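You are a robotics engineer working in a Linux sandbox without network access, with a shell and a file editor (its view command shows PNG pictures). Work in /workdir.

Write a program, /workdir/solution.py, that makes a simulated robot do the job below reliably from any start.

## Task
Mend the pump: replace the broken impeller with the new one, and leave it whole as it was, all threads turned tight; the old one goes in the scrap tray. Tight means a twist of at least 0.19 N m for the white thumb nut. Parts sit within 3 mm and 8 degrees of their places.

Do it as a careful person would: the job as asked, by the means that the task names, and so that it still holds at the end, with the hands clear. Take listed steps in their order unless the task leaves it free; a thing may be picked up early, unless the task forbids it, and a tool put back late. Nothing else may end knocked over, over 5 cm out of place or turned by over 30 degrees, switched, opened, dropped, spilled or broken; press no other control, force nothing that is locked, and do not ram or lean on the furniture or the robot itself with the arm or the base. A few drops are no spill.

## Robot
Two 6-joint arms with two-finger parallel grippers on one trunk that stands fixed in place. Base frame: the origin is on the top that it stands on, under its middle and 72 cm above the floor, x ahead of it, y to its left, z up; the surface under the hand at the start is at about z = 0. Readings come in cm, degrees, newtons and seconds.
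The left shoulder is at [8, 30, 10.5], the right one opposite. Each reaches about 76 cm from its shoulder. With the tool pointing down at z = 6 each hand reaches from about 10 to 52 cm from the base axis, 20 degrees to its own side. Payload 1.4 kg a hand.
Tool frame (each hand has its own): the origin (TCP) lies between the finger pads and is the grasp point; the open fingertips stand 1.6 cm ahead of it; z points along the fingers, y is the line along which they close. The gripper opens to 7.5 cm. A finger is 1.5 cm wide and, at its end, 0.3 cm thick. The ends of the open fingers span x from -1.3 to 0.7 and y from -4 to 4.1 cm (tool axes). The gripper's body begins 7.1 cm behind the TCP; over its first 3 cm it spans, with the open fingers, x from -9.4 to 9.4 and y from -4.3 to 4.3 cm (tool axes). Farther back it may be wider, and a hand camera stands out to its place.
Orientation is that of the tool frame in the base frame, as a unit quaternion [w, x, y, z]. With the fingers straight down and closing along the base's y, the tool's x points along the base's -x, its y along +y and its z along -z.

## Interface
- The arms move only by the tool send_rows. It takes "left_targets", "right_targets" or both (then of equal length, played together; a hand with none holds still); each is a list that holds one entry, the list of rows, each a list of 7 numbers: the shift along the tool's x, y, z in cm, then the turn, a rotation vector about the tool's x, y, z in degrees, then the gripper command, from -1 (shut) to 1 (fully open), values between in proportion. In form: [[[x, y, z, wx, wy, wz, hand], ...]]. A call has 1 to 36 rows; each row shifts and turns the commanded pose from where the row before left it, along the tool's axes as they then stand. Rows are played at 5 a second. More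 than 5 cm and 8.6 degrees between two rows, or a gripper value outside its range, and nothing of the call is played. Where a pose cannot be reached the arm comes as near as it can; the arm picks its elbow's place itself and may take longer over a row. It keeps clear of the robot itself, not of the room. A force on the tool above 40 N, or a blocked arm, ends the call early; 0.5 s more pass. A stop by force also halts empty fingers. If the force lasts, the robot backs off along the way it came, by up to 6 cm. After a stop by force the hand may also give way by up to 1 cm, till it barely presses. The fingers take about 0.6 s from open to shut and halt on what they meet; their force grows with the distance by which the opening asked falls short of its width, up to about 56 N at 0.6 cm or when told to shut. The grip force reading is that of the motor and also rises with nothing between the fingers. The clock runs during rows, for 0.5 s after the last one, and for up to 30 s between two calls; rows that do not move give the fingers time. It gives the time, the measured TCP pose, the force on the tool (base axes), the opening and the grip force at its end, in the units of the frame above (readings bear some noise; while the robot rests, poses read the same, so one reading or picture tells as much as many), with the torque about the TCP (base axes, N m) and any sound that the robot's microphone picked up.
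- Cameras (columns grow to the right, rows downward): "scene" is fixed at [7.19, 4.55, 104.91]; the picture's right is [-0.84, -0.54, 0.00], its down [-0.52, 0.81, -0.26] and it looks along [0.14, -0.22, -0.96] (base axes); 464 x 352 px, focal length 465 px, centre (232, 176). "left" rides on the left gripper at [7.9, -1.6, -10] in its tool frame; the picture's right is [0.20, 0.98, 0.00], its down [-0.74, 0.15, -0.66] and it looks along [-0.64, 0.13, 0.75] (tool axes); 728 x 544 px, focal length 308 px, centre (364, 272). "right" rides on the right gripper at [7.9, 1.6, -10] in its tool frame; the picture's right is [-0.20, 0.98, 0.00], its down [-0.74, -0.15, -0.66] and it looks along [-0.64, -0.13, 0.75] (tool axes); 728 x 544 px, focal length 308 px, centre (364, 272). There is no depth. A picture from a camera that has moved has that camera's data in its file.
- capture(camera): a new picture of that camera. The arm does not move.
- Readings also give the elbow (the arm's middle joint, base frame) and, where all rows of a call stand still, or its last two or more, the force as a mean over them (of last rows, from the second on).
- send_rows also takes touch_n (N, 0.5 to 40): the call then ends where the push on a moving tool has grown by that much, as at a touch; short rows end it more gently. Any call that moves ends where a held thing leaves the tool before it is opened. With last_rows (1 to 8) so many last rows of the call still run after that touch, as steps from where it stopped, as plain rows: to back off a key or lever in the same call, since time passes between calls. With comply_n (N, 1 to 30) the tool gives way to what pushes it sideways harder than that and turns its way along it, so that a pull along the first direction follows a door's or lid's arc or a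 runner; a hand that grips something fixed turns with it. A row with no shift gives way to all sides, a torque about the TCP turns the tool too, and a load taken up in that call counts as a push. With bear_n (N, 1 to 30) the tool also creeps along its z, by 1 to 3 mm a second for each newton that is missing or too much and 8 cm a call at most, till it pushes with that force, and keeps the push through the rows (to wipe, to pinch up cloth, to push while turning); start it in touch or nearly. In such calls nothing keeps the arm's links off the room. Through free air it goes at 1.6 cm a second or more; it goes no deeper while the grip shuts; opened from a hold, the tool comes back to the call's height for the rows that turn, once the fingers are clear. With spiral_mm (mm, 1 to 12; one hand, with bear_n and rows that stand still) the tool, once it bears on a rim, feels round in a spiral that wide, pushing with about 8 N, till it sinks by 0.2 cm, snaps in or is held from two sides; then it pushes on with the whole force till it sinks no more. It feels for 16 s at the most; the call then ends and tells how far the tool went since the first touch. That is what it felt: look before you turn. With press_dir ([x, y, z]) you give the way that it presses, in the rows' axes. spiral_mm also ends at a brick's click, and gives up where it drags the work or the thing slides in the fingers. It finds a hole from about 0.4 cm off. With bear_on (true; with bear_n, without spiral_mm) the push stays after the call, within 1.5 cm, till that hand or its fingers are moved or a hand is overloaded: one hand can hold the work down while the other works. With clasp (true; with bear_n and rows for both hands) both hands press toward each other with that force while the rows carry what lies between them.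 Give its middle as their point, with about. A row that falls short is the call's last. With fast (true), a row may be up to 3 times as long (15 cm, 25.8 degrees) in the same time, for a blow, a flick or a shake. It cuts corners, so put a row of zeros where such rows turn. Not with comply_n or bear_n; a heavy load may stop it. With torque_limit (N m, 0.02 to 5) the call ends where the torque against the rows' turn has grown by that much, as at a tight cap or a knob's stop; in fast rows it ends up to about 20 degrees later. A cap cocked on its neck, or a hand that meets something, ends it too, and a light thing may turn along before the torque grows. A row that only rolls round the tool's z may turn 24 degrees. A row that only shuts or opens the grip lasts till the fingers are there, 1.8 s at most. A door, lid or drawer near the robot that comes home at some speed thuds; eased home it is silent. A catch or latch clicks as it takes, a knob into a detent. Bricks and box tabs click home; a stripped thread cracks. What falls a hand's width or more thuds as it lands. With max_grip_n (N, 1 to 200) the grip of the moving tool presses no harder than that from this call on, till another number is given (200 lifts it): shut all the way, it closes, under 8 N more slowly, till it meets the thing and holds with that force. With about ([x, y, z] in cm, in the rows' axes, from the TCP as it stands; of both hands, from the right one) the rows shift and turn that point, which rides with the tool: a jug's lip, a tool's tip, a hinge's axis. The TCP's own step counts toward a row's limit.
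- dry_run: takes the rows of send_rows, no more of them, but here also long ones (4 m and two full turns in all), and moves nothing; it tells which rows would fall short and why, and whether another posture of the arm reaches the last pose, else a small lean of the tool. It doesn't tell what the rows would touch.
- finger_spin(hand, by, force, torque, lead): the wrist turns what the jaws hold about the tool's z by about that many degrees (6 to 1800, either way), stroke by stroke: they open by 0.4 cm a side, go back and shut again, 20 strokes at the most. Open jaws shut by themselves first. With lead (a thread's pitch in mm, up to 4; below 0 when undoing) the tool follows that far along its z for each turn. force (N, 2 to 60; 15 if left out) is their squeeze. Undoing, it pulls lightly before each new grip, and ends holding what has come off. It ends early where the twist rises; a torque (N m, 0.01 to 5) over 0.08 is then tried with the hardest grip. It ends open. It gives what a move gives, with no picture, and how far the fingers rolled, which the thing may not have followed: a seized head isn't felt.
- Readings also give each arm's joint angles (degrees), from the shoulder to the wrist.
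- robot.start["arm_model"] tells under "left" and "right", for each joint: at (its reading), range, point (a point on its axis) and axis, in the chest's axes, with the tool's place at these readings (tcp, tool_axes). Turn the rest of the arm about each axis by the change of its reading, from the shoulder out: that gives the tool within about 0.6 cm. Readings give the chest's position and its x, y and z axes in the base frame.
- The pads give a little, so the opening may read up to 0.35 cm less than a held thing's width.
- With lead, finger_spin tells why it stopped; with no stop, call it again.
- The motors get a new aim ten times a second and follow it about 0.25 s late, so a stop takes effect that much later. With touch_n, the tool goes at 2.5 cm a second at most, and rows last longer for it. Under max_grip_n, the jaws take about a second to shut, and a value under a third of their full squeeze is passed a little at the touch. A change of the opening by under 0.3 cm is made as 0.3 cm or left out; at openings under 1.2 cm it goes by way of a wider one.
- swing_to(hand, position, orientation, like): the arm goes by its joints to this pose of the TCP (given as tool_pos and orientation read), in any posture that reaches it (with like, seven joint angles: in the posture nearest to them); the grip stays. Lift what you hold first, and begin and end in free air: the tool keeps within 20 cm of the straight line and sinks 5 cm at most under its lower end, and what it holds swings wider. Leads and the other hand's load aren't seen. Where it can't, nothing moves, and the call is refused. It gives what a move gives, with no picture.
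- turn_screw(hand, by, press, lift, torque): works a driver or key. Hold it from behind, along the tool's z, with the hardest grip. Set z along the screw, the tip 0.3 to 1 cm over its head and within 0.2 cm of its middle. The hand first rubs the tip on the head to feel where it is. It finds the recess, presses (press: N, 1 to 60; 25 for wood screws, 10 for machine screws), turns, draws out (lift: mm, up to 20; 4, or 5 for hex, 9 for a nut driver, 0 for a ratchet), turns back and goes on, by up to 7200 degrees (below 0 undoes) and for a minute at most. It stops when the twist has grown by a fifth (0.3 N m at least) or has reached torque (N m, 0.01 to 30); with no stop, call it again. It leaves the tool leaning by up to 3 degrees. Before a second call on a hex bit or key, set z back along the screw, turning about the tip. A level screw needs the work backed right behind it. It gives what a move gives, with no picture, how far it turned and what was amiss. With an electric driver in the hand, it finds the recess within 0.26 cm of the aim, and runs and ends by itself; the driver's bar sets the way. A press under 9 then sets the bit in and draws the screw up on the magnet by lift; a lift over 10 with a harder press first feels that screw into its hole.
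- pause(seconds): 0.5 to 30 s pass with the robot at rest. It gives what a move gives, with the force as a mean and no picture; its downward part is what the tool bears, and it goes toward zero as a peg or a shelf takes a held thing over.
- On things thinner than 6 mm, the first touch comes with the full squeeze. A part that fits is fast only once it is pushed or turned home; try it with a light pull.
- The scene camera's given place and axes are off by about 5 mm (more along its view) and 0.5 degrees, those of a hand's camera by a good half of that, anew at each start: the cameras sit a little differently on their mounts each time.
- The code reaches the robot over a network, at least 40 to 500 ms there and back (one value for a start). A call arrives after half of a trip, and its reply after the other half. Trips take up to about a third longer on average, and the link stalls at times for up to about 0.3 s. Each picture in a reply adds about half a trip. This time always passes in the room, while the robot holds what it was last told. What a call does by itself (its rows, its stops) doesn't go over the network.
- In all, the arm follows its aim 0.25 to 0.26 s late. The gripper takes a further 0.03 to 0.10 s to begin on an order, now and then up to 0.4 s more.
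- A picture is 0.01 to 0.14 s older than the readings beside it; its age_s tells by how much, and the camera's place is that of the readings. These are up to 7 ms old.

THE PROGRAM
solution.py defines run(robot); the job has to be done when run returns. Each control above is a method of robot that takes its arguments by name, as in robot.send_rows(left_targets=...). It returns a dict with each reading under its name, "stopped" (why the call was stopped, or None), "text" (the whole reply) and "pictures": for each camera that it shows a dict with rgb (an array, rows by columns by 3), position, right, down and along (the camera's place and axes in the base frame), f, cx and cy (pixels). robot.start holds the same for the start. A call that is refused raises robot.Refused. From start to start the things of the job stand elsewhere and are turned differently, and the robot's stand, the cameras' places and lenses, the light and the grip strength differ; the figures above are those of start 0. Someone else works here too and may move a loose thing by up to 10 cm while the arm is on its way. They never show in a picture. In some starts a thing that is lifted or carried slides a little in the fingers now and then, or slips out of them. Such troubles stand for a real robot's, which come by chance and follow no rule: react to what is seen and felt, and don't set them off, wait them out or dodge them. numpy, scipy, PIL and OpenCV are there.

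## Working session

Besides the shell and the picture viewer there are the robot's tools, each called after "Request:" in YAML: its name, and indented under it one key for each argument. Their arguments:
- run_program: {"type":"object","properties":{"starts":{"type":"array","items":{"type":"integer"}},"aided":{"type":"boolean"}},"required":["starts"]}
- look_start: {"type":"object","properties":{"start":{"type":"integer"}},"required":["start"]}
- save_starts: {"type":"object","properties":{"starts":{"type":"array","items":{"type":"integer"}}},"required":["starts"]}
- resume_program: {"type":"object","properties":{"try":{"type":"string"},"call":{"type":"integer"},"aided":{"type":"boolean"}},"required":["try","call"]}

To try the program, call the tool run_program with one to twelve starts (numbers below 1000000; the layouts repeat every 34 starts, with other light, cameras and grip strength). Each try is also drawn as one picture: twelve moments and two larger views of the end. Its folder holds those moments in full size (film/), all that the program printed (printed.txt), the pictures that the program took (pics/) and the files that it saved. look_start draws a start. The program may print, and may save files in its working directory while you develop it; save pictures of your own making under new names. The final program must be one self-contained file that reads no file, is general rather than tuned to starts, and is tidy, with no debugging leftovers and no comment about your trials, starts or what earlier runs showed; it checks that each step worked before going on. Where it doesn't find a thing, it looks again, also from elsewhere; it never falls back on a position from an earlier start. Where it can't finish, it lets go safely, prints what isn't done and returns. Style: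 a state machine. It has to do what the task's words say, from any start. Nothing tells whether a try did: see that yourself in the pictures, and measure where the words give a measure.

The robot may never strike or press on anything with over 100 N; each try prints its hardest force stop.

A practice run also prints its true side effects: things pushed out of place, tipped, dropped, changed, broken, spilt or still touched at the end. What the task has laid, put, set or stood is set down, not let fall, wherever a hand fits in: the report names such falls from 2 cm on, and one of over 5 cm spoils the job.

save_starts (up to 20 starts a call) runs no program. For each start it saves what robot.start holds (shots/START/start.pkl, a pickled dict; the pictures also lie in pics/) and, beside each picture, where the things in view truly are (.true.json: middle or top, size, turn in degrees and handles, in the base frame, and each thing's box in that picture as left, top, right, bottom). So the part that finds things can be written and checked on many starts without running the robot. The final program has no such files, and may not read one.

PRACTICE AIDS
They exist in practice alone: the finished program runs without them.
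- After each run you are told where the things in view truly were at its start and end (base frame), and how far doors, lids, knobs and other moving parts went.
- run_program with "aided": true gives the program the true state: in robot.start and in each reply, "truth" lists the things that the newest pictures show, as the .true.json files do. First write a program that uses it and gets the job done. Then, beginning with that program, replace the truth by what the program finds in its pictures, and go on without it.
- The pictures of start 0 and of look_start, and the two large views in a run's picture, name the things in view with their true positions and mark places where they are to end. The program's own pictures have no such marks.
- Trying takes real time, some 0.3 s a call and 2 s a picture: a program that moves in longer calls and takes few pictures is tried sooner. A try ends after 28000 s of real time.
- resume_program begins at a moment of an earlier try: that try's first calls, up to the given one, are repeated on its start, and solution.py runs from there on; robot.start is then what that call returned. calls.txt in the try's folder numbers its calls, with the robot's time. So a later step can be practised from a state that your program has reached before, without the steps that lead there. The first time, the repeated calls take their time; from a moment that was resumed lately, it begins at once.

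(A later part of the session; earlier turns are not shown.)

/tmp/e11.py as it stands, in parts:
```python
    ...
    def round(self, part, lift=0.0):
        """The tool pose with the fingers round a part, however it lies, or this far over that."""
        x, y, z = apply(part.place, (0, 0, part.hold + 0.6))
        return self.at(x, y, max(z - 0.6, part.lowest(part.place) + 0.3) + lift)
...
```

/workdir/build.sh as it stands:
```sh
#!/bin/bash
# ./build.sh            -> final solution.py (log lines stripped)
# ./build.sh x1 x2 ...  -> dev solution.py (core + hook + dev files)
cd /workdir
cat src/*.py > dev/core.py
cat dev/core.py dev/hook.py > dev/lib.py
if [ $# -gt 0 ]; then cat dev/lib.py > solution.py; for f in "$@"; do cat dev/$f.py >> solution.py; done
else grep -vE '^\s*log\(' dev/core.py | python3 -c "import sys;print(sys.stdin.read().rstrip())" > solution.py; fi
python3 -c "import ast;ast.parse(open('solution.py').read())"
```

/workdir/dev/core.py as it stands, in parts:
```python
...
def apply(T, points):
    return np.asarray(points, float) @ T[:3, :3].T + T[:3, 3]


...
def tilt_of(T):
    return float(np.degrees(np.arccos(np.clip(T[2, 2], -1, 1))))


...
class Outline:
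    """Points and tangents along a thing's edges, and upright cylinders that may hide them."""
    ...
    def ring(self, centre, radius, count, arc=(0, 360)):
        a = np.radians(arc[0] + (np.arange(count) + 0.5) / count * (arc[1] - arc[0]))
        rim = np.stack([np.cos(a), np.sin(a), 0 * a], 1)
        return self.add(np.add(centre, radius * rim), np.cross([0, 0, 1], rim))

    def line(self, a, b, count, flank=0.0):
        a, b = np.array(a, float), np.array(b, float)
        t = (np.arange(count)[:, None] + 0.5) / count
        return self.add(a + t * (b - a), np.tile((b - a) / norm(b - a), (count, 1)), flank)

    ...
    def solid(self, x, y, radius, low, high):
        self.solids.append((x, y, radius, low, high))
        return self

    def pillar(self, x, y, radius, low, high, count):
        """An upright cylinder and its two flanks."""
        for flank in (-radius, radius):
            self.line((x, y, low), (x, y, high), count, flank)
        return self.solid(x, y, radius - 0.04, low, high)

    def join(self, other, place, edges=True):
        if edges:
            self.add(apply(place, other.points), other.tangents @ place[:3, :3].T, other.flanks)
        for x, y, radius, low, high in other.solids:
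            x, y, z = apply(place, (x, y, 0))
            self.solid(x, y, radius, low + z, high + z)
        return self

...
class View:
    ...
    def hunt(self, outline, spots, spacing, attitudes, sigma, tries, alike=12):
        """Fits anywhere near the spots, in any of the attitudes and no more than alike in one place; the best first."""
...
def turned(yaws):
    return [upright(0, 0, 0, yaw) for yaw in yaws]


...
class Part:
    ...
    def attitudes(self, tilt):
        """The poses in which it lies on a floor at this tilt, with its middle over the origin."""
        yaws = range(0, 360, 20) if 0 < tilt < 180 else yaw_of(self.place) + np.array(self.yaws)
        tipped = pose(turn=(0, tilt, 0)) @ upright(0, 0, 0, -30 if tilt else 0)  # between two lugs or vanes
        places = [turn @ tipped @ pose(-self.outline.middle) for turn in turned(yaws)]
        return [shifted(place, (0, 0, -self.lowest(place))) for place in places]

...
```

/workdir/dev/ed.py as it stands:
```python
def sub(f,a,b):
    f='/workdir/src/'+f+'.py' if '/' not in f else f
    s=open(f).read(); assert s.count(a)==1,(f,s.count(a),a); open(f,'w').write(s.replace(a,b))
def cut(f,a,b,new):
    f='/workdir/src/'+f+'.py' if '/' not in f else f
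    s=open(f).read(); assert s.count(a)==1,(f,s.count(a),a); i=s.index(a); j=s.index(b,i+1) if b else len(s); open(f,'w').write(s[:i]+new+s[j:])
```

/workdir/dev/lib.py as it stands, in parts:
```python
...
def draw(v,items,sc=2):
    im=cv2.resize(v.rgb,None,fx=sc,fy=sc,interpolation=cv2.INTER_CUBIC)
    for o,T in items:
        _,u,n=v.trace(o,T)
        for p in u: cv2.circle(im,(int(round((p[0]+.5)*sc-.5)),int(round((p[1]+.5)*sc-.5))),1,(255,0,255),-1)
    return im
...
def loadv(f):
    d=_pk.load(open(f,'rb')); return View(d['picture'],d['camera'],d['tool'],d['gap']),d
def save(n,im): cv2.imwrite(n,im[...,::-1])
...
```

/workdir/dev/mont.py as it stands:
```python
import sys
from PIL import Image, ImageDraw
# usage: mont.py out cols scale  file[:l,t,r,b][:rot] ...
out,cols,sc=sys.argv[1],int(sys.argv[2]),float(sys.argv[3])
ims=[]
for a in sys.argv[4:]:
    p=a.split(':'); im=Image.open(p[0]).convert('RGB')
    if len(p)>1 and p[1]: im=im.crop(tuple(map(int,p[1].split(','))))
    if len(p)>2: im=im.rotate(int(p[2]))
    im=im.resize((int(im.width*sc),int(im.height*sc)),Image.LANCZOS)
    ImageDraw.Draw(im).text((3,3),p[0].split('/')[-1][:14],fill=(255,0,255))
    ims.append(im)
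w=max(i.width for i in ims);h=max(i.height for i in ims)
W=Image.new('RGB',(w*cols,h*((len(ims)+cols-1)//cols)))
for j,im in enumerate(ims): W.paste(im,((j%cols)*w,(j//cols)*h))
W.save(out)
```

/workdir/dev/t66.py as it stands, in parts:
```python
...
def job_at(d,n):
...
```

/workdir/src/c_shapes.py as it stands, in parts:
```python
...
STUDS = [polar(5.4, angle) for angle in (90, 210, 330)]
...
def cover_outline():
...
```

```bash
cd /workdir && python3 dev/mont.py /tmp/m.png 3 0.7 runs/032_start471/v158_search.png runs/032_start471/v160_search.png runs/032_start471/v170_search.png runs/032_start462/v294_search.png runs/032_start462/v298_search.png runs/032_start455/v171_search.png; cat src/b_vision.py
```

```text
# ---------------------------------------------------------------- outlines in pictures

class Outline:
    """Points and tangents along a thing's edges, and upright cylinders that may hide them."""

    def __init__(self, middle=0.0, mouths=()):
        self.mouths = mouths  # the heights at which a hole along its axis opens
        self.points = np.zeros((0, 3))
        self.tangents = np.zeros((0, 3))
        self.flanks = np.zeros(0)  # how far a point stands aside from its axis, as seen by the eye
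        self.solids = []
        self.middle = np.array([0, 0, middle], float)

    @property
    def size(self):
        return float(np.linalg.norm(self.points - self.middle, axis=1).mean())

    def add(self, points, tangents, flanks=0.0):
        self.points = np.vstack([self.points, points])
        self.tangents = np.vstack([self.tangents, tangents])
        self.flanks = np.concatenate([self.flanks, np.zeros(len(points)) + flanks])
        return self

    def ring(self, centre, radius, count, arc=(0, 360)):
        a = np.radians(arc[0] + (np.arange(count) + 0.5) / count * (arc[1] - arc[0]))
        rim = np.stack([np.cos(a), np.sin(a), 0 * a], 1)
        return self.add(np.add(centre, radius * rim), np.cross([0, 0, 1], rim))

    def line(self, a, b, count, flank=0.0):
        a, b = np.array(a, float), np.array(b, float)
        t = (np.arange(count)[:, None] + 0.5) / count
        return self.add(a + t * (b - a), np.tile((b - a) / norm(b - a), (count, 1)), flank)

    def box(self, x0, x1, y0, y1, z, spacing, corner=0.0):
        for y in (y0, y1):
            self.line((x0 + corner, y, z), (x1 - corner, y, z), int((x1 - x0) / spacing))
        for x in (x0, x1):
            self.line((x, y0 + corner, z), (x, y1 - corner, z), int((y1 - y0) / spacing))
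        return self

    def solid(self, x, y, radius, low, high):
        self.solids.append((x, y, radius, low, high))
        return self

    def pillar(self, x, y, radius, low, high, count):
        """An upright cylinder and its two flanks."""
        for flank in (-radius, radius):
            self.line((x, y, low), (x, y, high), count, flank)
        return self.solid(x, y, radius - 0.04, low, high)

    def join(self, other, place, edges=True):
        if edges:
            self.add(apply(place, other.points), other.tangents @ place[:3, :3].T, other.flanks)
        for x, y, radius, low, high in other.solids:
            x, y, z = apply(place, (x, y, 0))
            self.solid(x, y, radius, low + z, high + z)
        return self

    def seen_from(self, eye):
        sight = eye[:2] - self.points[:, :2]
        reach = np.maximum(np.linalg.norm(sight, axis=1), 1e-6)
        sine = np.clip(self.flanks / reach, -1, 1)[:, None]
        aside = (sight[:, ::-1] * (-1, 1) * np.sqrt(1 - sine ** 2) + sight * sine) / reach[:, None]
        return self.points + np.pad(aside * self.flanks[:, None], ((0, 0), (0, 1)))


def behind_cylinders(points, eye, solids):
    sight = eye - points
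    hidden = np.zeros(len(points), bool)
    flat = sight[:, :2]
    rise = np.where(np.abs(sight[:, 2]) < 1e-6, 1e-6, sight[:, 2])
    for x, y, radius, low, high in solids:
        levels = (low - points[:, 2]) / rise, (high - points[:, 2]) / rise
        first, last = np.maximum(np.minimum(*levels), 0.003), np.minimum(np.maximum(*levels), 1.0)
        start = points[:, :2] - (x, y)
        t = -(start * flat).sum(1) / ((flat * flat).sum(1) + 1e-9)
        t = np.clip(t, first, np.maximum(first, last))
        hidden |= (last > first) & (np.linalg.norm(start + t[:, None] * flat, axis=1) < radius)
    return hidden


def behind_fingers(points, eye, gap):
    """Which points (tool axes) the fingers or the gripper's body hide from the eye."""
    hidden = np.zeros(len(points), bool)
    sight = eye - points
    pieces = [[(0, 0, 1, -6.3), (1, 0, 0, 1.5)]]
    for side in (-1, 1):
        common = [(1, 0, 0, 0.7), (0, -side, 0, 0.05 - gap / 2), (0, 0, 1, 1.7), (-1, 0, 0.95, 2.1)]
        pieces.append(common + [(0, side, 0.2, gap / 2 + 0.66)])
        pieces.append(common + [(0, side, 0.43, gap / 2 + 0.36), (0, 0, 1, -0.8)])
    for planes in pieces:
        planes = np.array(planes, float)
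        room = planes[:, 3] - points @ planes[:, :3].T
        rate = sight @ planes[:, :3].T
        t = room / np.where(np.abs(rate) < 1e-9, 1e-9, rate)
        enter = np.where(rate < 0, t, 0).max(1)
        leave = np.where(rate >= 0, t, 1).min(1)
        hidden |= leave > np.maximum(enter, 0) + 0.002
    return hidden


class Fit(NamedTuple):
    place: np.ndarray
    count: int      # of the outline's points that are in view
    score: float    # the share of them that lie on edges
    support: float  # the same, weighted by how near and clear the edges are


def best_of(fits):
    return max(fits, key=lambda fit: fit.support)


class View:
    """A picture with its camera's pose; for a hand's camera also the tool's pose and opening."""

    def __init__(self, picture, camera=None, tool=None, gap=None):
        self.rgb = np.ascontiguousarray(picture["rgb"])
        self.camera = camera_pose(picture) if camera is None else camera
        self.tool, self.gap = tool, gap
        self.f = picture["f"]
        self.centre = np.array([picture["cx"], picture["cy"]]) - 0.5
        self.size = np.array(self.rgb.shape[1::-1])

    @cached_property
    def smooth(self):
        return cv2.GaussianBlur(self.rgb.astype(np.float32), (0, 0), 0.8)

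    @cached_property
    def slopes(self):
        toned = 16 * np.sqrt(self.smooth + 12)
        return cv2.Sobel(toned, cv2.CV_32F, 1, 0) / 8, cv2.Sobel(toned, cv2.CV_32F, 0, 1) / 8

    @property
    def eye(self):
        return self.camera[:3, 3]

    def project(self, points):
        q = (np.asarray(points) - self.eye) @ self.camera[:3, :3]
        return self.centre + self.f * q[..., :2] / np.maximum(q[..., 2:], 0.1)

    def ray(self, pixels):
        q = (np.asarray(pixels, float) - self.centre) / self.f
        return np.concatenate([q, np.ones(q.shape[:-1] + (1,))], -1) @ self.camera[:3, :3].T

    def depths(self, point, distances):
        """Steps for find, along the line of sight to a point."""
        sight = (point - self.eye) / norm(point - self.eye)
        return [np.concatenate([distance * sight, np.zeros(3)]) for distance in distances]

    def shows(self, points):
        """Which points lie in the picture and clear of the hand."""
        pixels = self.project(points)
        seen = ((pixels > 3) & (pixels < self.size - 4)).all(1)
        if self.tool is not None:
            back = inv(self.tool)
            seen &= ~behind_fingers(apply(back, points), apply(back, self.eye), self.gap)
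        return seen

    def colours(self, points):
        """The logarithms of red, green and blue at a list or grid of points."""
        pixels = self.project(points).astype(np.float32)
        colours = cv2.remap(self.smooth, pixels.reshape(len(pixels), -1, 2), None, cv2.INTER_LINEAR)
        return np.log(colours + 10).reshape(*pixels.shape[:-1], 3)

    def hues(self, points):
        """Those of red to green and of blue to green."""
        return self.colours(points) @ [(1, 0), (-1, -1), (0, 1)]

    def filled(self, outline, place):
        """How bright the mouth of a thing's hole is against its rim: near 0 if the hole is there, 0.5 if none shows."""
        eye = apply(inv(place), self.eye) - outline.middle
        for z in outline.mouths:
            if eye[2] * np.sign(z - outline.middle[2]) > 0.3 * norm(eye):
                rings = (apply(place, [(*polar(radius, a), z) for a in range(0, 360, 30)]) for radius in (0.1, 0.48))
                hole, rim = (np.median(self.colours(ring).mean(1)) for ring in rings)
                return min(float(np.exp(hole - rim)), 1.2)
        return 0.5

    def trace(self, outline, place):
        """The visible points of an outline: their places, pixels and normals in the picture."""
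        eye = apply(inv(place), self.eye)
        points = outline.seen_from(eye)
        seen = self.shows(apply(place, points)) & ~behind_cylinders(points, eye, outline.solids)
        points = points[seen]
        pixels = self.project(apply(place, points))
        along = self.project(apply(place, points + 0.01 * outline.tangents[seen])) - pixels
        along /= np.linalg.norm(along, axis=1, keepdims=True) + 1e-12
        return points, pixels, along[:, ::-1] * (-1, 1)

    @cached_property
    def edge_maps(self):
        """For twelve directions: how clear an edge lies within a pixel or two."""
        gx, gy = self.slopes
        xx, yy, xy = (gx * gx).mean(2), (gy * gy).mean(2), (gx * gy).mean(2)
        maps = []
        for angle in range(0, 180, 15):
            c, s = polar(1, angle).astype(np.float32)
            across = np.maximum(c * c * xx + 2 * c * s * xy + s * s * yy, 0)
            edge = np.maximum(np.sqrt(across) - 1.5 * np.sqrt(np.maximum(xx + yy - across, 0)), 0)
            edge = cv2.dilate(edge / (edge + 3.5), np.ones((3, 3), np.uint8))
            maps.append(cv2.GaussianBlur(edge, (0, 0), 1.5))
        return np.array(maps)

    def nearest_edges(self, pixels, normals, reach):
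        """How far along each normal the likeliest edge lies, and how clear it is (0 to 1)."""
        steps = np.arange(-reach - 0.5, reach + 0.51, 0.5)
        grid = (pixels[:, None] + steps[:, None] * normals[:, None]).astype(np.float32)
        gx, gy = (cv2.remap(g, grid, None, cv2.INTER_CUBIC) for g in self.slopes)
        nx, ny = normals[:, 0, None, None], normals[:, 1, None, None]
        across = np.sqrt(((gx * nx + gy * ny) ** 2).mean(2))
        along = np.sqrt(((gy * nx - gx * ny) ** 2).mean(2))
        mid = across[:, 1:-1]
        peak = (mid >= across[:, :-2]) & (mid > across[:, 2:]) & (mid > 2 * along[:, 1:-1]) & (mid > 1.2)
        merit = peak * mid / (mid + 5) * np.exp(-(steps[1:-1] / reach) ** 2)
        best, rows = merit.argmax(1) + 1, np.arange(len(pixels))
        a, b, c = (across[rows, best + k] for k in (-1, 0, 1))
        between = np.clip(0.5 * (a - c) / (a - 2 * b + c - 1e-9), -1, 1)
        return steps[best] + 0.5 * between, (merit.max(1) > 0) * b / (b + 5)

    def refine(self, outline, place, prior, sigma, reaches=(4, 3, 2, 1.5)):
        """Draw an outline onto the picture's edges; sigma is how far it may lie from the prior."""
        stiffness = 1 / np.square(sigma)
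        small = np.array([1e-3] * 3 + [1e-2] * 3)
        for reach in reaches:
            points, pixels, normals = self.trace(outline, place)
            if len(points) < 8:
                break
            away, weight = self.nearest_edges(pixels, normals, reach)
            goal = pixels + away[:, None] * normals

            def miss(T):
                return ((self.project(apply(T, points)) - goal) * normals).sum(1)

            slope = np.stack([(miss(displaced(place, d, outline.middle)) - miss(place)) / d.sum()
                              for d in np.diag(small)], 1)
            for _ in range(4):
                error = miss(place)
                w = weight / (1 + (error / (0.35 * reach)) ** 2) ** 2
                drift = displacement(prior, place, outline.middle)
                step = np.linalg.solve(slope.T @ (slope * w[:, None]) + np.diag(stiffness),
                                       -slope.T @ (w * error) - stiffness * drift)
                place = displaced(place, step, outline.middle)
        return self.judge(outline, place)

    def judge(self, outline, place):
        _, pixels, normals = self.trace(outline, place)
        if len(pixels) < 8:
            return Fit(place, 0, 0.0, 0.0)
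        away, weight = self.nearest_edges(pixels, normals, 1.5)
        score = float(np.mean((weight > 0) & (np.abs(away) < 1.0)))
        return Fit(place, len(pixels), score, float(np.mean(np.sqrt(weight) * np.exp(-away ** 2))))

    def candidates(self, outline, guesses, reach, level, least=12):
        """Slide the outline over the picture from each guess, level or across the sight; the best poses come first."""
        reach, stride = int(reach), 2 if reach > 20 else 1
        maps = np.pad(self.edge_maps, ((0, 0), (reach, reach), (reach, reach)))
        found = []
        for guess in guesses:
            _, pixels, normals = self.trace(outline, guess)
            if len(pixels) < 12:
                continue
            bins = np.round(np.arctan2(normals[:, 1], normals[:, 0]) * 12 / np.pi).astype(int) % 12
            total = sum(maps[k, y:y + 2 * reach + 1:stride, x:x + 2 * reach + 1:stride]
                        for k, (x, y) in zip(bins, np.round(pixels).astype(int))) / max(len(pixels), least)
            row, column = np.unravel_index(total.argmax(), total.shape)
            middle = apply(guess, outline.middle)
            ray, sight = self.ray(self.project(middle) + stride * np.array([column, row]) - reach), middle - self.eye
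            normal = np.array([0, 0, -1]) if level else sight
            moved = ray * (normal @ sight) / max(normal @ ray, 1e-3)
            found.append((float(total[row, column]), shifted(guess, moved - sight)))
        return [place for _, place in sorted(found, key=lambda item: -item[0])]

    def find(self, outline, prior, sigma, reach, variants=((0,) * 6,), tries=4):
        """The best fit of an outline within reach pixels of the prior and its variants."""
        guesses = [displaced(prior, np.array(v, float), outline.middle) for v in variants]
        starts = self.candidates(outline, guesses, reach, sigma[2] < sigma[0])[:tries]
        if 0 < reach < 20:
            starts.append(prior)
        fits = [self.refine(outline, start, prior, sigma) for start in starts]
        return self.polish(outline, best_of(fits or [self.judge(outline, prior)]), prior, sigma)

    def polish(self, outline, fit, prior, sigma):
        """Start afresh from poses close to a fit for as long as that finds a better one."""
        hop = np.minimum([0, 0, 0.3] + [7 / outline.size] * 3, sigma)
        hops = np.vstack([np.diag(hop)[2:], hop * [(0, 0, a, b, c, 0) for a in (-1, 0, 1) for b in (-1, 1) for c in (-1, 1)],
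                          -np.diag(hop)[2:]])
        for _ in range(4):
            guesses = [displaced(fit.place, step, outline.middle) for step in hops]
            starts = self.candidates(outline, guesses, 5, sigma[2] < sigma[0])[:5]
            better = best_of([fit] + [self.refine(outline, start, prior, sigma, (2.5, 2, 1.5)) for start in starts])
            if better.support < fit.support + 0.005:
                break
            fit = better
        return fit

    def locate(self, outline, prior, least, turns=(0,)):
        """Fit a level thing near its prior pose; the search widens while the fit scores under least."""
        fit = self.find(outline, prior, (1, 1, 0.3, 1.5, 1.5, 4), 14, spread_over(yaw=turns), 6)
        for reach, heights, tilts in ((60, (-0.6, 0, 0.6), (-1.5, 1.5)),
                                      (130, np.linspace(-1.4, 1.4, 5), (-4.5, -1.5, 1.5, 4.5))):
            if fit.score < least:
                steps = spread_over(heights, tilts, turns if len(turns) > 1 else (-4, 0, 4))
                fit = best_of([fit, self.find(outline, prior, (3, 3, heights[-1], 5, 5, 5), reach, steps, 10)])
        return fit

    def in_depth(self, outline, prior, reach):
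        """Fit a small thing that may be nearer or farther than its prior pose."""
        depths = self.depths(apply(prior, outline.middle), np.linspace(-0.6, 0.6, 5))
        return self.find(outline, prior, (0.5, 0.5, 0.5, 0.3, 0.3, 10), reach, depths)

    def hunt(self, outline, spots, spacing, attitudes, sigma, tries, alike=12):
        """Fits anywhere near the spots, in any of the attitudes and no more than alike in one place; the best first."""
        guesses = [shifted(attitude, spot) for spot in spots for attitude in attitudes]
        reach = min(0.6 * spacing * self.f / min((norm(self.eye - spot) for spot in spots), default=1), 60)
        starts, middles = [], np.zeros((0, 3))
        for start in self.candidates(outline, guesses, reach, True, 0.4 * len(outline.points)):
            middle = apply(start, outline.middle)
            if len(starts) < tries and (np.linalg.norm(middles - middle, axis=1) < 1.5).sum() < alike:
                starts, middles = starts + [start], np.vstack([middles, middle])
        return sorted((self.refine(outline, start, start, sigma) for start in starts), key=lambda fit: -fit.support)


def grid(xs, ys, spacing):
    """Points on the table."""
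    return [np.array([x, y, 0.0]) for x in np.arange(xs[0], xs[1] + 0.1, spacing)
            for y in np.arange(ys[0], ys[1] + 0.1, spacing)]


def turned(yaws):
    return [upright(0, 0, 0, yaw) for yaw in yaws]


def camera_pose(picture):
    axes = np.array([picture["right"], picture["down"], picture["along"]], float).T
    return pose(picture["position"], np.degrees(Rotation.from_matrix(axes).as_rotvec()))


def spread_over(z=(0,), tilt=(0,), yaw=(0,)):
    """Steps for View.find: every mix of these heights, tilts and turns."""
    return [(0, 0, dz, a, b, c) for dz in z for a in tilt for b in tilt for c in yaw]
```

View /tmp/m.png

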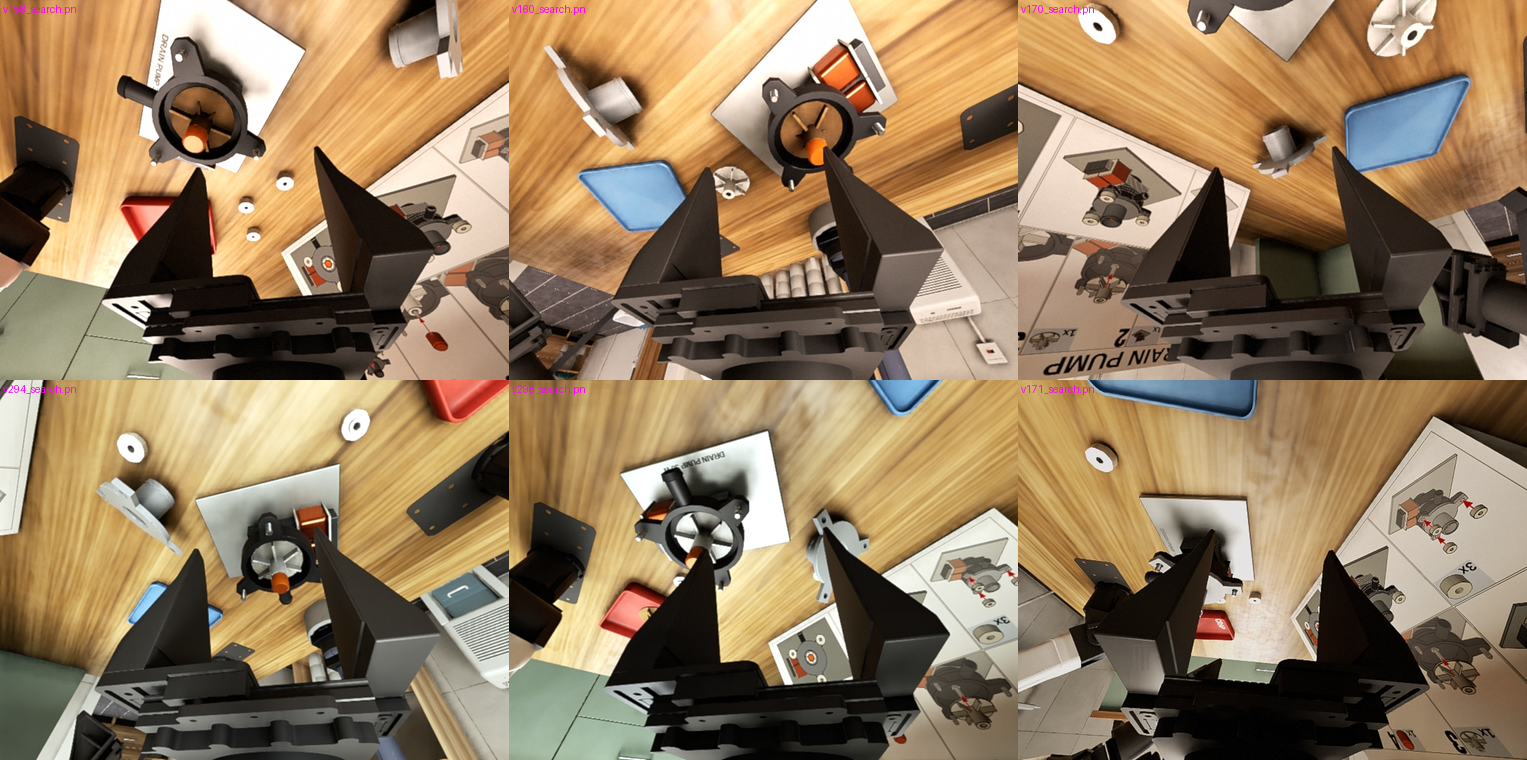

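```bash
cd /workdir && cat src/c_shapes.py | sed -n 1,97p; cat > dev/t71.py <<'EOF'
import sys,time; sys.path.insert(0,'dev')
from t70 import *
ims=[]
for s,n,spot in (('032_start471',160,(34.3,9.8)),('032_start471',170,(34.3,9.8)),('032_start462',294,(31.6,8.9))):
    d='runs/'+s; job=job_at(d,n); b=job.bench; p=b.cover; v,_=loadv(glob.glob(f'{d}/v{n:03d}_*.pkl')[0])
    spots=[np.array([spot[0]+a,spot[1]+c,0]) for a in (-4,0,4) for c in (-4,0,4)]
    fits=v.hunt(p.outline,spots,4,p.attitudes(123),p.leeway,12,3)
    print([(round(f.score,2),round(f.support,2),round(tilt_of(f.place)),apply(f.place,p.outline.middle).round(1).tolist()) for f in fits[:5]])
    print(v.eye, b.leaflet[:3,3], b.pump[:3,3])
    ims.append(draw(v,[(p.outline,fits[0].place)],1))
save('/tmp/m.png',np.hstack(ims))
EOF
python3 dev/t71.py
```

```text
# ---------------------------------------------------------------- the shapes of the things
# Each part has its origin under its middle. The pump's origin is on the table, under its shaft.

STUDS = [polar(5.4, angle) for angle in (90, 210, 330)]
RIM, COVER_SEAT, NUT_SEAT, CAP_SEAT, IMPELLER_SEAT = 7.82, 7.9, 8.5, 9.5, 6.5

FINGER_EDGES = [  # of the open right hand, as its camera sees them; the left is its mirror image
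    ((0.69, -5.59, -4.08), (0.68, -4.44, -1.36), 21), ((0.60, -4.28, -0.19), (0.62, -3.99, 1.29), 6),
    ((0.46, -4.05, 1.70), (0.59, -3.78, 1.44), 3), ((0.41, -3.74, 1.49), (-0.11, -3.73, 1.45), 3),
    ((-0.60, -3.71, 1.30), (-4.04, -3.92, -2.33), 26), ((-4.76, 3.97, -3.11), (-0.72, 3.76, 1.37), 34),
    ((-0.30, 3.82, 1.65), (0.34, 3.83, 1.63), 3), ((0.59, 3.92, 1.42), (0.54, 4.06, 1.65), 3),
    ((0.54, 4.11, 1.21), (0.55, 4.37, -0.27), 6), ((0.57, 4.62, -1.42), (0.56, 6.04, -4.82), 29)]


def finger_outline(mirror):
    shape = Outline()
    for a, b, count in FINGER_EDGES:
        shape.line(np.multiply(a, (1, mirror, 1)), np.multiply(b, (1, mirror, 1)), count)
    return shape


def finger_points(gap):
    """Points on the fingers at this opening, in the tool's axes."""
    layers = ((1.6, 0.35), (0.5, 0.6), (-0.7, 0.9), (-2, 1.3), (-3.5, 1.9), (-5.5, 2.4))
    return np.array([(x, side * (gap / 2 + y), z) for z, thick in layers
                     for x in np.linspace(max(0.95 * z - 2.1, -6), 0.6, 4) for y in (0, thick) for side in (-1, 1)])


def hand_points():
    """Points on the outside of the hand, its camera and its wrist, in the tool's axes."""
    body = [(x, y, -7.1) for x in np.linspace(-9.4, 3, 7) for y in np.linspace(-4.5, 4.5, 5)]
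    camera = [(x, y, z) for x, z in ((6, -8), (9.5, -8.4), (11, -10.5), (8, -13)) for y in (-3.7, -1.2, 1.2, 3.7)]
    wrist = [(-9, y, -14) for y in (-4, 0, 4)]
    return np.array(body + camera + wrist, float)


HAND = hand_points()


def nut_outline():
    shape = Outline(1.0, (0, 1.5)).ring((0, 0, 1.5), 1.26, 30).ring((0, 0, 1.5), 0.29, 10)  # top and hole
    shape.ring((0, 0, 0.48), 1.26, 26).pillar(0, 0, 1.27, 0.5, 1.45, 3)  # grip
    return shape.ring((0, 0, 0), 0.65, 16).ring((0, 0, 0), 0.29, 10).pillar(0, 0, 0.65, 0.04, 0.45, 2)  # neck


def cap_outline():
    shape = Outline(0.75, (0,)).ring((0, 0, 1.5), 0.67, 24).ring((0, 0, 0.02), 0.85, 28).ring((0, 0, 0.02), 0.3, 12)
    return shape.pillar(0, 0, 0.84, 0.06, 1.25, 7).solid(0, 0, 0.62, 1.2, 1.46)


def impeller_outline(vanes):
    shape = Outline(1.5).ring((0, 0, 0.3), 2.9, 60).solid(0, 0, 0.85, 0, 1.4)  # disc
    shape.ring((0, 0, 3), 0.89, 20).ring((0, 0, 3), 0.42, 10).pillar(0, 0, 0.89, 1.4, 2.9, 6)  # hub
    vane = Outline()
    for y in (-0.13, 0.13):
        vane.line((1.0, y, 1.13), (2.8, y, 1.05), 6)
    for place in turned(vanes):
        shape.join(vane, place)
    return shape


def cover_outline():
    shape = Outline(1.5).ring((0, 0, 4.18), 1.73, 30).ring((0, 0, 4.18), 1.37, 30)  # spout
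    third = Outline().ring((0, 0, 0.58), 4.1, 20, (15, 105)).ring((5.4, 0, 0.58), 0.365, 8)  # rim and lug
    for y in (-0.91, 0.91):
        third.line((4.1, y, 0.58), (6.3, y, 0.58), 8)
    third.line((6.3, -0.91, 0.58), (6.3, 0.91, 0.58), 5).solid(4.6, 0, 0.9, 0, 0.5).solid(5.5, 0, 0.9, 0, 0.5)
    for place in turned(map(bearing, STUDS)):
        shape.join(third, place)
    return shape.solid(0, 0, 4.04, 0, 0.55).solid(0, 0, 1.68, 0, 4.12)


def body_outline(uncovered):
    shape = Outline(8.0).box(-8.4, 8.4, -6.67, 6.67, 0.75, 0.5)  # base plate
    third = Outline().solid(5.3, 0, 0.95, 6.6, 7.75)
    if uncovered:  # the housing's rim, its lugs and their studs
        z = RIM
        shape.ring((0, 0, z), 3.5, 54)
        third.ring((0, 0, z), 4.06, 14, (19, 101)).pillar(5.4, 0, 0.3, 8.0, 8.9, 3)
        for way in (-1, 1):
            third.line((4, 1.15 * way, z), (5.78, 0.87 * way, z), 7)
            third.line((5.78, 0.87 * way, z), (6.27, 0.38 * way, z), 2)
        third.line((6.27, -0.38, z), (6.27, 0.38, z), 2)
    for place in turned(map(bearing, STUDS)):
        shape.join(third, place)
    return shape.solid(0, 0, 3.95, 5, 7.75).solid(4.5, 0, 3.2, 0, 5).solid(0, 0, 0.4, 7, 10.3)


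def leaflet_outline():
    """The leaflet stands on its lower edge, along y, and leans away along x."""
    sheet = Outline().line((0, -21, 0), (0, 21, 0), 70).line((29.7, -21, 0), (29.7, 21, 0), 20)
    for y in (-21, 21):
        sheet.line((0, y, 0), (29.7, y, 0), 24)
    sheet.box(1.5, 11.8, -19.7, -6.9, 0, 0.6)  # a dark panel printed on it
    return Outline().join(sheet, pose((0, 0, 0.2), (0, -62, 0)))


[(0.49, 0.39, 123, [30.1, 15.4, 2.9]), (0.43, 0.35, 122, [29.6, 9.3, 2.9]), (0.4, 0.33, 123, [38.7, 5.6, 2.9]), (0.35, 0.31, 123, [37.3, 5.5, 3.0]), (0.45, 0.3, 123, [28.4, 12.2, 2.9])]
[32.5 -7.2 25.8] [48.4 -6.5  0. ] [22.1 -5.   0. ]
[(0.6, 0.33, 124, [39.6, 19.5, 2.9]), (0.42, 0.31, 124, [35.1, 11.2, 3.0]), (0.47, 0.28, 123, [42.5, 6.3, 3.0]), (0.45, 0.27, 123, [43.0, 10.0, 3.0]), (0.4, 0.26, 123, [31.6, 6.3, 2.9])]
[21.8 -5.5 23.7] [48.4 -6.5  0. ] [22.1 -5.   0. ]
[(0.44, 0.31, 123, [24.8, 7.2, 2.9]), (0.27, 0.22, 123, [28.1, 11.4, 2.9]), (0.31, 0.19, 123, [29.9, 15.9, 2.9]), (0.33, 0.19, 123, [28.7, 11.0, 2.9]), (0.25, 0.18, 123, [27.0, 5.9, 3.0])]
[ 32.8 -18.7  25.6] [47.  -6.6  0. ] [21.2 -7.9  0. ]
```

View /tmp/m.png

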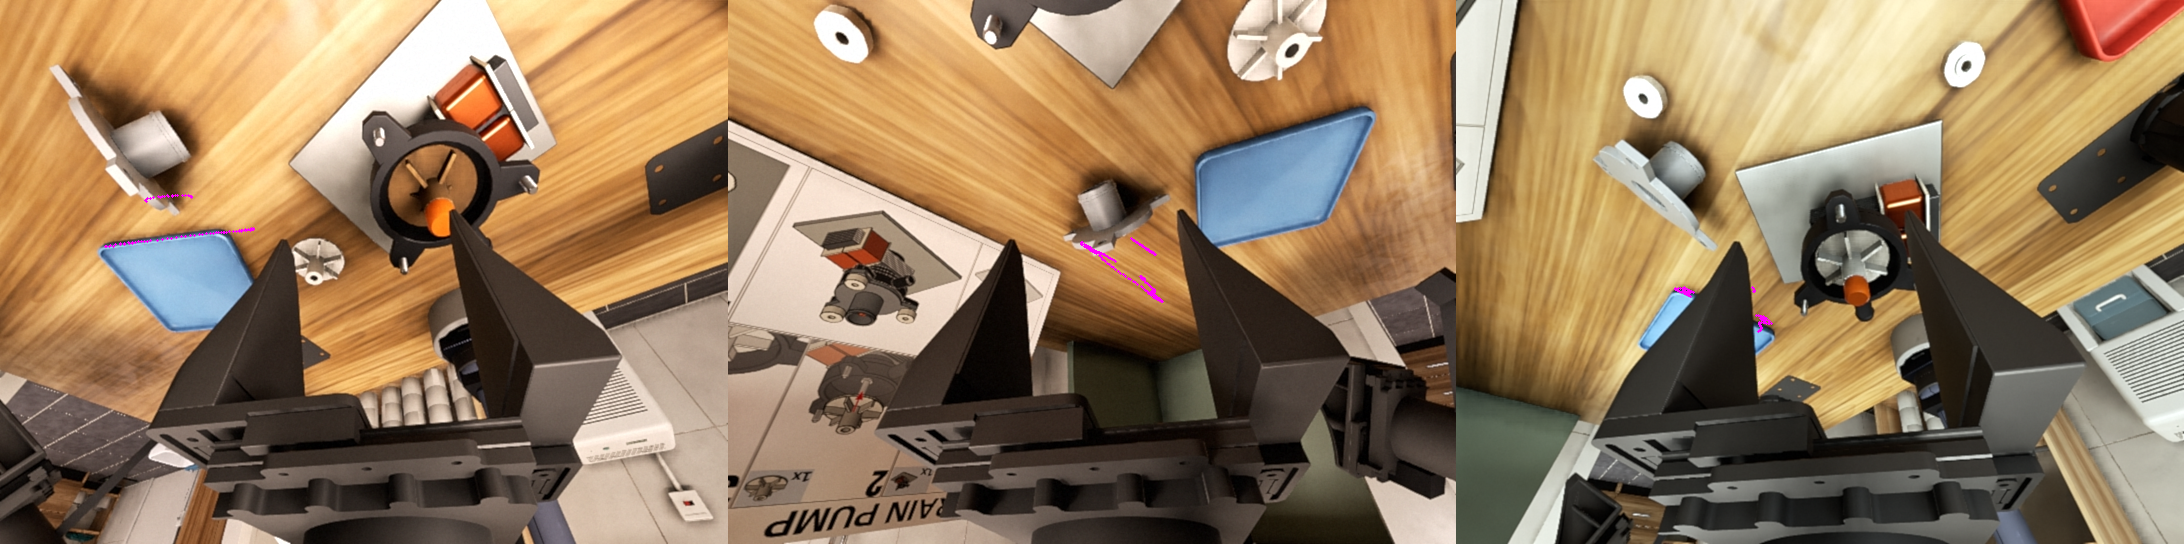

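```bash
cd /workdir && cat > /tmp/e3.py <<'EOF'
import sys; sys.path.insert(0,'dev')
from ed import *
cut('c_shapes','def cover_outline():','def body_outline','''def cover_outline(all_round=False):
    shape = Outline(1.5).ring((0, 0, 4.18), 1.73, 30).ring((0, 0, 4.18), 1.37, 30)  # spout
    third = Outline().solid(4.6, 0, 0.9, 0.04, 0.5).solid(5.5, 0, 0.9, 0.04, 0.5)
    for z in (0.58, 0) if all_round else (0.58,):  # rim and lug
        third.ring((0, 0, z), 4.1, 20, (15, 105)).ring((5.4, 0, z), 0.365, 8).line((6.3, -0.91, z), (6.3, 0.91, z), 5)
        for y in (-0.91, 0.91):
            third.line((4.1, y, z), (6.3, y, z), 8)
    for place in turned(map(bearing, STUDS)):
        shape.join(third, place)
    if all_round:
        shape.pillar(0, 0, 1.72, 0.7, 4.1, 20).ring((0, 0, 0), 1.37, 20)
    return shape.solid(0, 0, 4.04, 0.04, 0.55).solid(0, 0, 1.68, 0.04, 4.12)


''')
EOF
cat dev/ed.py; python3 /tmp/e3.py && ./build.sh xa && sed -n '/def cover_outline/,/def body_outline/p' src/c_shapes.py && cat > dev/t71.py <<'EOF'
import sys,time; sys.path.insert(0,'dev')
from t70 import *
ims=[]
for s,n,spot in (('032_start471',158,(34.3,9.8)),('032_start471',160,(34.3,9.8)),('032_start471',170,(34.3,9.8)),('032_start462',294,(34,0)),('032_start462',298,(34,0)),('032_start462',302,(34,0))):
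    d='runs/'+s; job=job_at(d,n); b=job.bench; p=b.cover; v,_=loadv(glob.glob(f'{d}/v{n:03d}_*.pkl')[0]); p.outline=cover_outline(True)
    spots=[np.array([spot[0]+a,spot[1]+c,0]) for a in (-8,-4,0,4,8) for c in (-8,-4,0,4,8)]
    fits=v.hunt(p.outline,spots,4,p.attitudes(123),p.leeway,12,3)
    print([(round(f.score,2),round(f.support,2),f.count,round(tilt_of(f.place)),apply(f.place,p.outline.middle).round(1).tolist()) for f in fits[:4]])
    ims.append(draw(v,[(p.outline,fits[0].place)],1))
save('/tmp/m.png',cv2.resize(np.vstack([np.hstack(ims[:3]),np.hstack(ims[3:])]),None,fx=.75,fy=.75,interpolation=cv2.INTER_AREA))
EOF
python3 dev/t71.py
```

```text
def sub(f,a,b):
    f='/workdir/src/'+f+'.py' if '/' not in f else f
    s=open(f).read(); assert s.count(a)==1,(f,s.count(a),a); open(f,'w').write(s.replace(a,b))
def cut(f,a,b,new):
    f='/workdir/src/'+f+'.py' if '/' not in f else f
    s=open(f).read(); assert s.count(a)==1,(f,s.count(a),a); i=s.index(a); j=s.index(b,i+1) if b else len(s); open(f,'w').write(s[:i]+new+s[j:])
def cover_outline(all_round=False):
    shape = Outline(1.5).ring((0, 0, 4.18), 1.73, 30).ring((0, 0, 4.18), 1.37, 30)  # spout
    third = Outline().solid(4.6, 0, 0.9, 0.04, 0.5).solid(5.5, 0, 0.9, 0.04, 0.5)
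    for z in (0.58, 0) if all_round else (0.58,):  # rim and lug
        third.ring((0, 0, z), 4.1, 20, (15, 105)).ring((5.4, 0, z), 0.365, 8).line((6.3, -0.91, z), (6.3, 0.91, z), 5)
        for y in (-0.91, 0.91):
            third.line((4.1, y, z), (6.3, y, z), 8)
    for place in turned(map(bearing, STUDS)):
        shape.join(third, place)
    if all_round:
        shape.pillar(0, 0, 1.72, 0.7, 4.1, 20).ring((0, 0, 0), 1.37, 20)
    return shape.solid(0, 0, 4.04, 0.04, 0.55).solid(0, 0, 1.68, 0.04, 4.12)


def body_outline(uncovered):
[(0.37, 0.28, 222, 122, [35.4, 10.9, 2.8]), (0.39, 0.25, 155, 122, [43.5, 13.9, 3.0]), (0.41, 0.23, 330, 123, [34.2, 4.0, 2.8]), (0.43, 0.23, 261, 124, [38.2, 1.4, 2.7])]
[(0.34, 0.24, 320, 122, [28.5, 9.5, 2.9]), (0.34, 0.24, 245, 123, [25.9, 10.8, 2.9]), (0.32, 0.23, 278, 121, [31.8, 15.6, 2.9]), (0.27, 0.19, 296, 123, [35.6, 10.7, 3.0])]
[(0.48, 0.28, 295, 123, [38.2, 1.5, 2.8]), (0.37, 0.26, 295, 123, [35.6, 11.3, 3.0]), (0.33, 0.24, 292, 124, [35.5, 11.1, 2.7]), (0.3, 0.23, 292, 124, [35.5, 11.1, 2.7])]
[(0.48, 0.32, 162, 122, [28.2, -0.3, 3.0]), (0.36, 0.28, 200, 125, [30.5, -2.3, 3.0]), (0.32, 0.24, 77, 123, [24.8, 7.6, 2.9]), (0.34, 0.23, 215, 124, [31.9, -2.9, 3.0])]
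[(0.51, 0.31, 325, 122, [30.8, 9.3, 2.9]), (0.48, 0.3, 227, 125, [33.5, 0.5, 2.8]), (0.34, 0.27, 217, 124, [25.1, -9.6, 3.0]), (0.3, 0.23, 273, 123, [23.8, -8.8, 3.0])]
[(0.44, 0.34, 191, 124, [35.2, -2.8, 3.0]), (0.39, 0.3, 191, 123, [35.2, -2.8, 3.2]), (0.36, 0.29, 138, 123, [27.4, -3.3, 3.1]), (0.31, 0.23, 149, 123, [26.9, -3.7, 3.0])]
```

View /tmp/m.png

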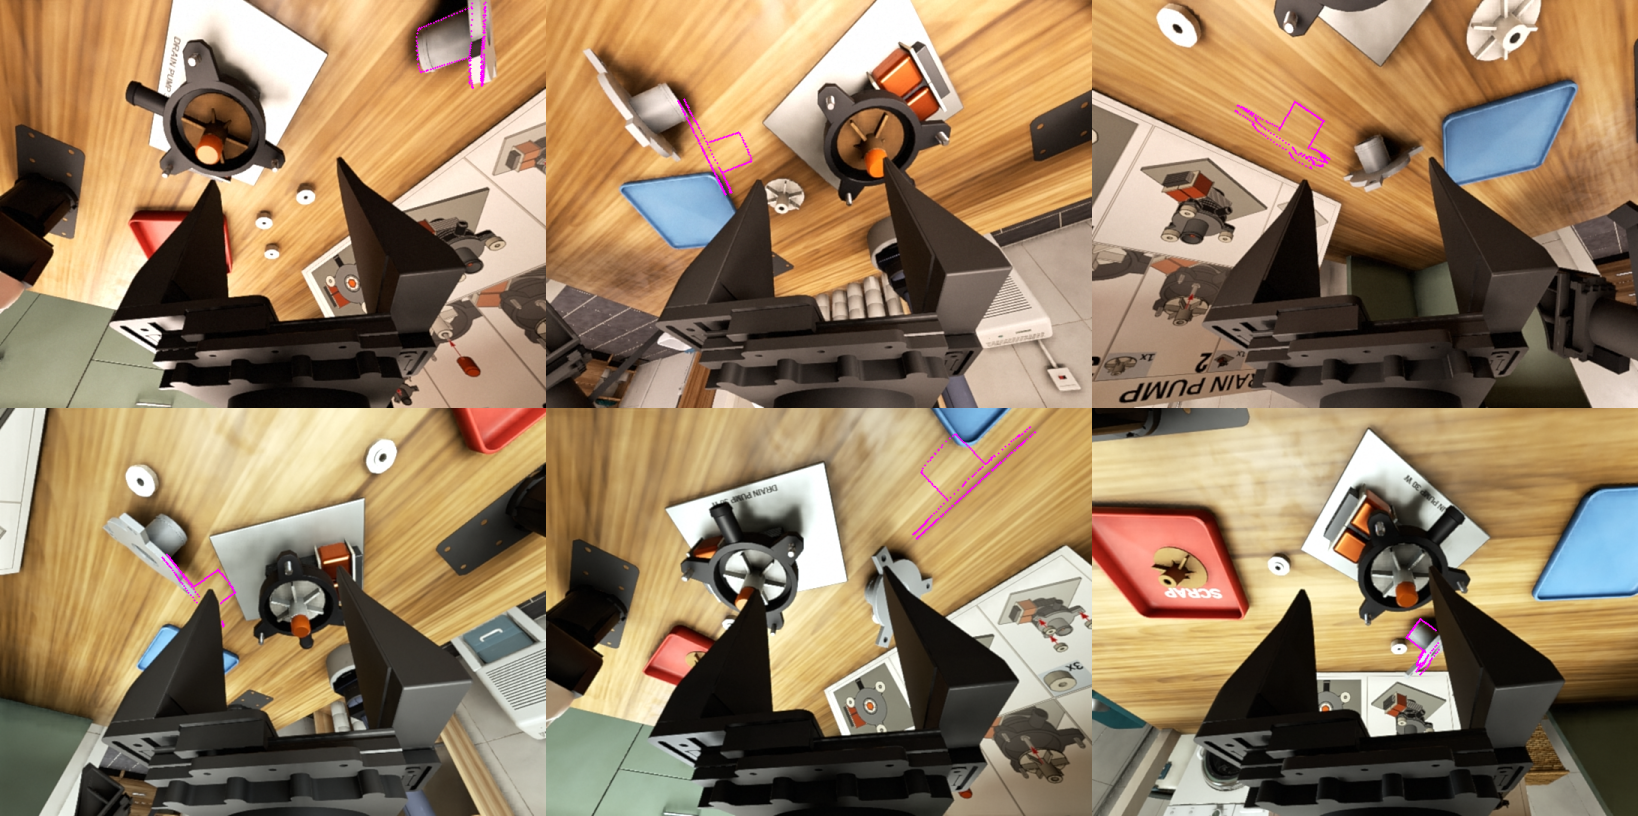

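```bash
cd /workdir && cat > /tmp/e4.py <<'EOF'
import sys; sys.path.insert(0,'dev')
from ed import *
sub('e_bench','yaws = range(0, 360, 20) if 0 < tilt < 180','yaws = range(0, 360, 20 if self.small else 6) if 0 < tilt < 180')
EOF
python3 /tmp/e4.py && ./build.sh xa && time python3 dev/t71.py
```

```text
[(0.46, 0.28, 156, 123, [43.5, 14.0, 3.0]), (0.37, 0.28, 222, 122, [35.4, 10.9, 2.8]), (0.39, 0.25, 155, 122, [43.5, 13.9, 3.0]), (0.43, 0.23, 265, 123, [37.9, 1.6, 3.1])]
[(0.67, 0.55, 299, 123, [35.6, 10.7, 3.3]), (0.67, 0.55, 299, 123, [35.6, 10.7, 3.3]), (0.56, 0.43, 301, 123, [35.4, 10.8, 3.2]), (0.4, 0.3, 294, 122, [31.4, 15.3, 3.0])]
[(0.6, 0.45, 297, 123, [35.3, 10.9, 3.1]), (0.6, 0.45, 296, 123, [35.3, 10.9, 3.1]), (0.33, 0.25, 295, 123, [35.6, 11.0, 2.7]), (0.35, 0.21, 272, 124, [39.2, 15.8, 2.8])]
[(0.48, 0.32, 162, 122, [28.2, -0.3, 3.0]), (0.4, 0.32, 196, 125, [30.6, -2.2, 2.9]), (0.37, 0.29, 214, 125, [31.3, -2.5, 3.0]), (0.36, 0.27, 290, 125, [35.3, -3.9, 3.1])]
[(0.39, 0.31, 285, 124, [23.7, -8.5, 2.9]), (0.36, 0.27, 191, 122, [25.2, -10.3, 3.0]), (0.33, 0.25, 294, 124, [26.6, -8.1, 3.0]), (0.34, 0.25, 281, 123, [30.1, -2.3, 2.9])]
[(0.44, 0.33, 181, 125, [35.4, -2.7, 2.9]), (0.39, 0.3, 191, 123, [35.2, -2.8, 3.2]), (0.36, 0.29, 138, 123, [27.4, -3.3, 3.1]), (0.42, 0.29, 245, 124, [26.5, 7.0, 2.9])]
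real	0m15.127s
user	0m15.219s
sys	0m0.108s
```

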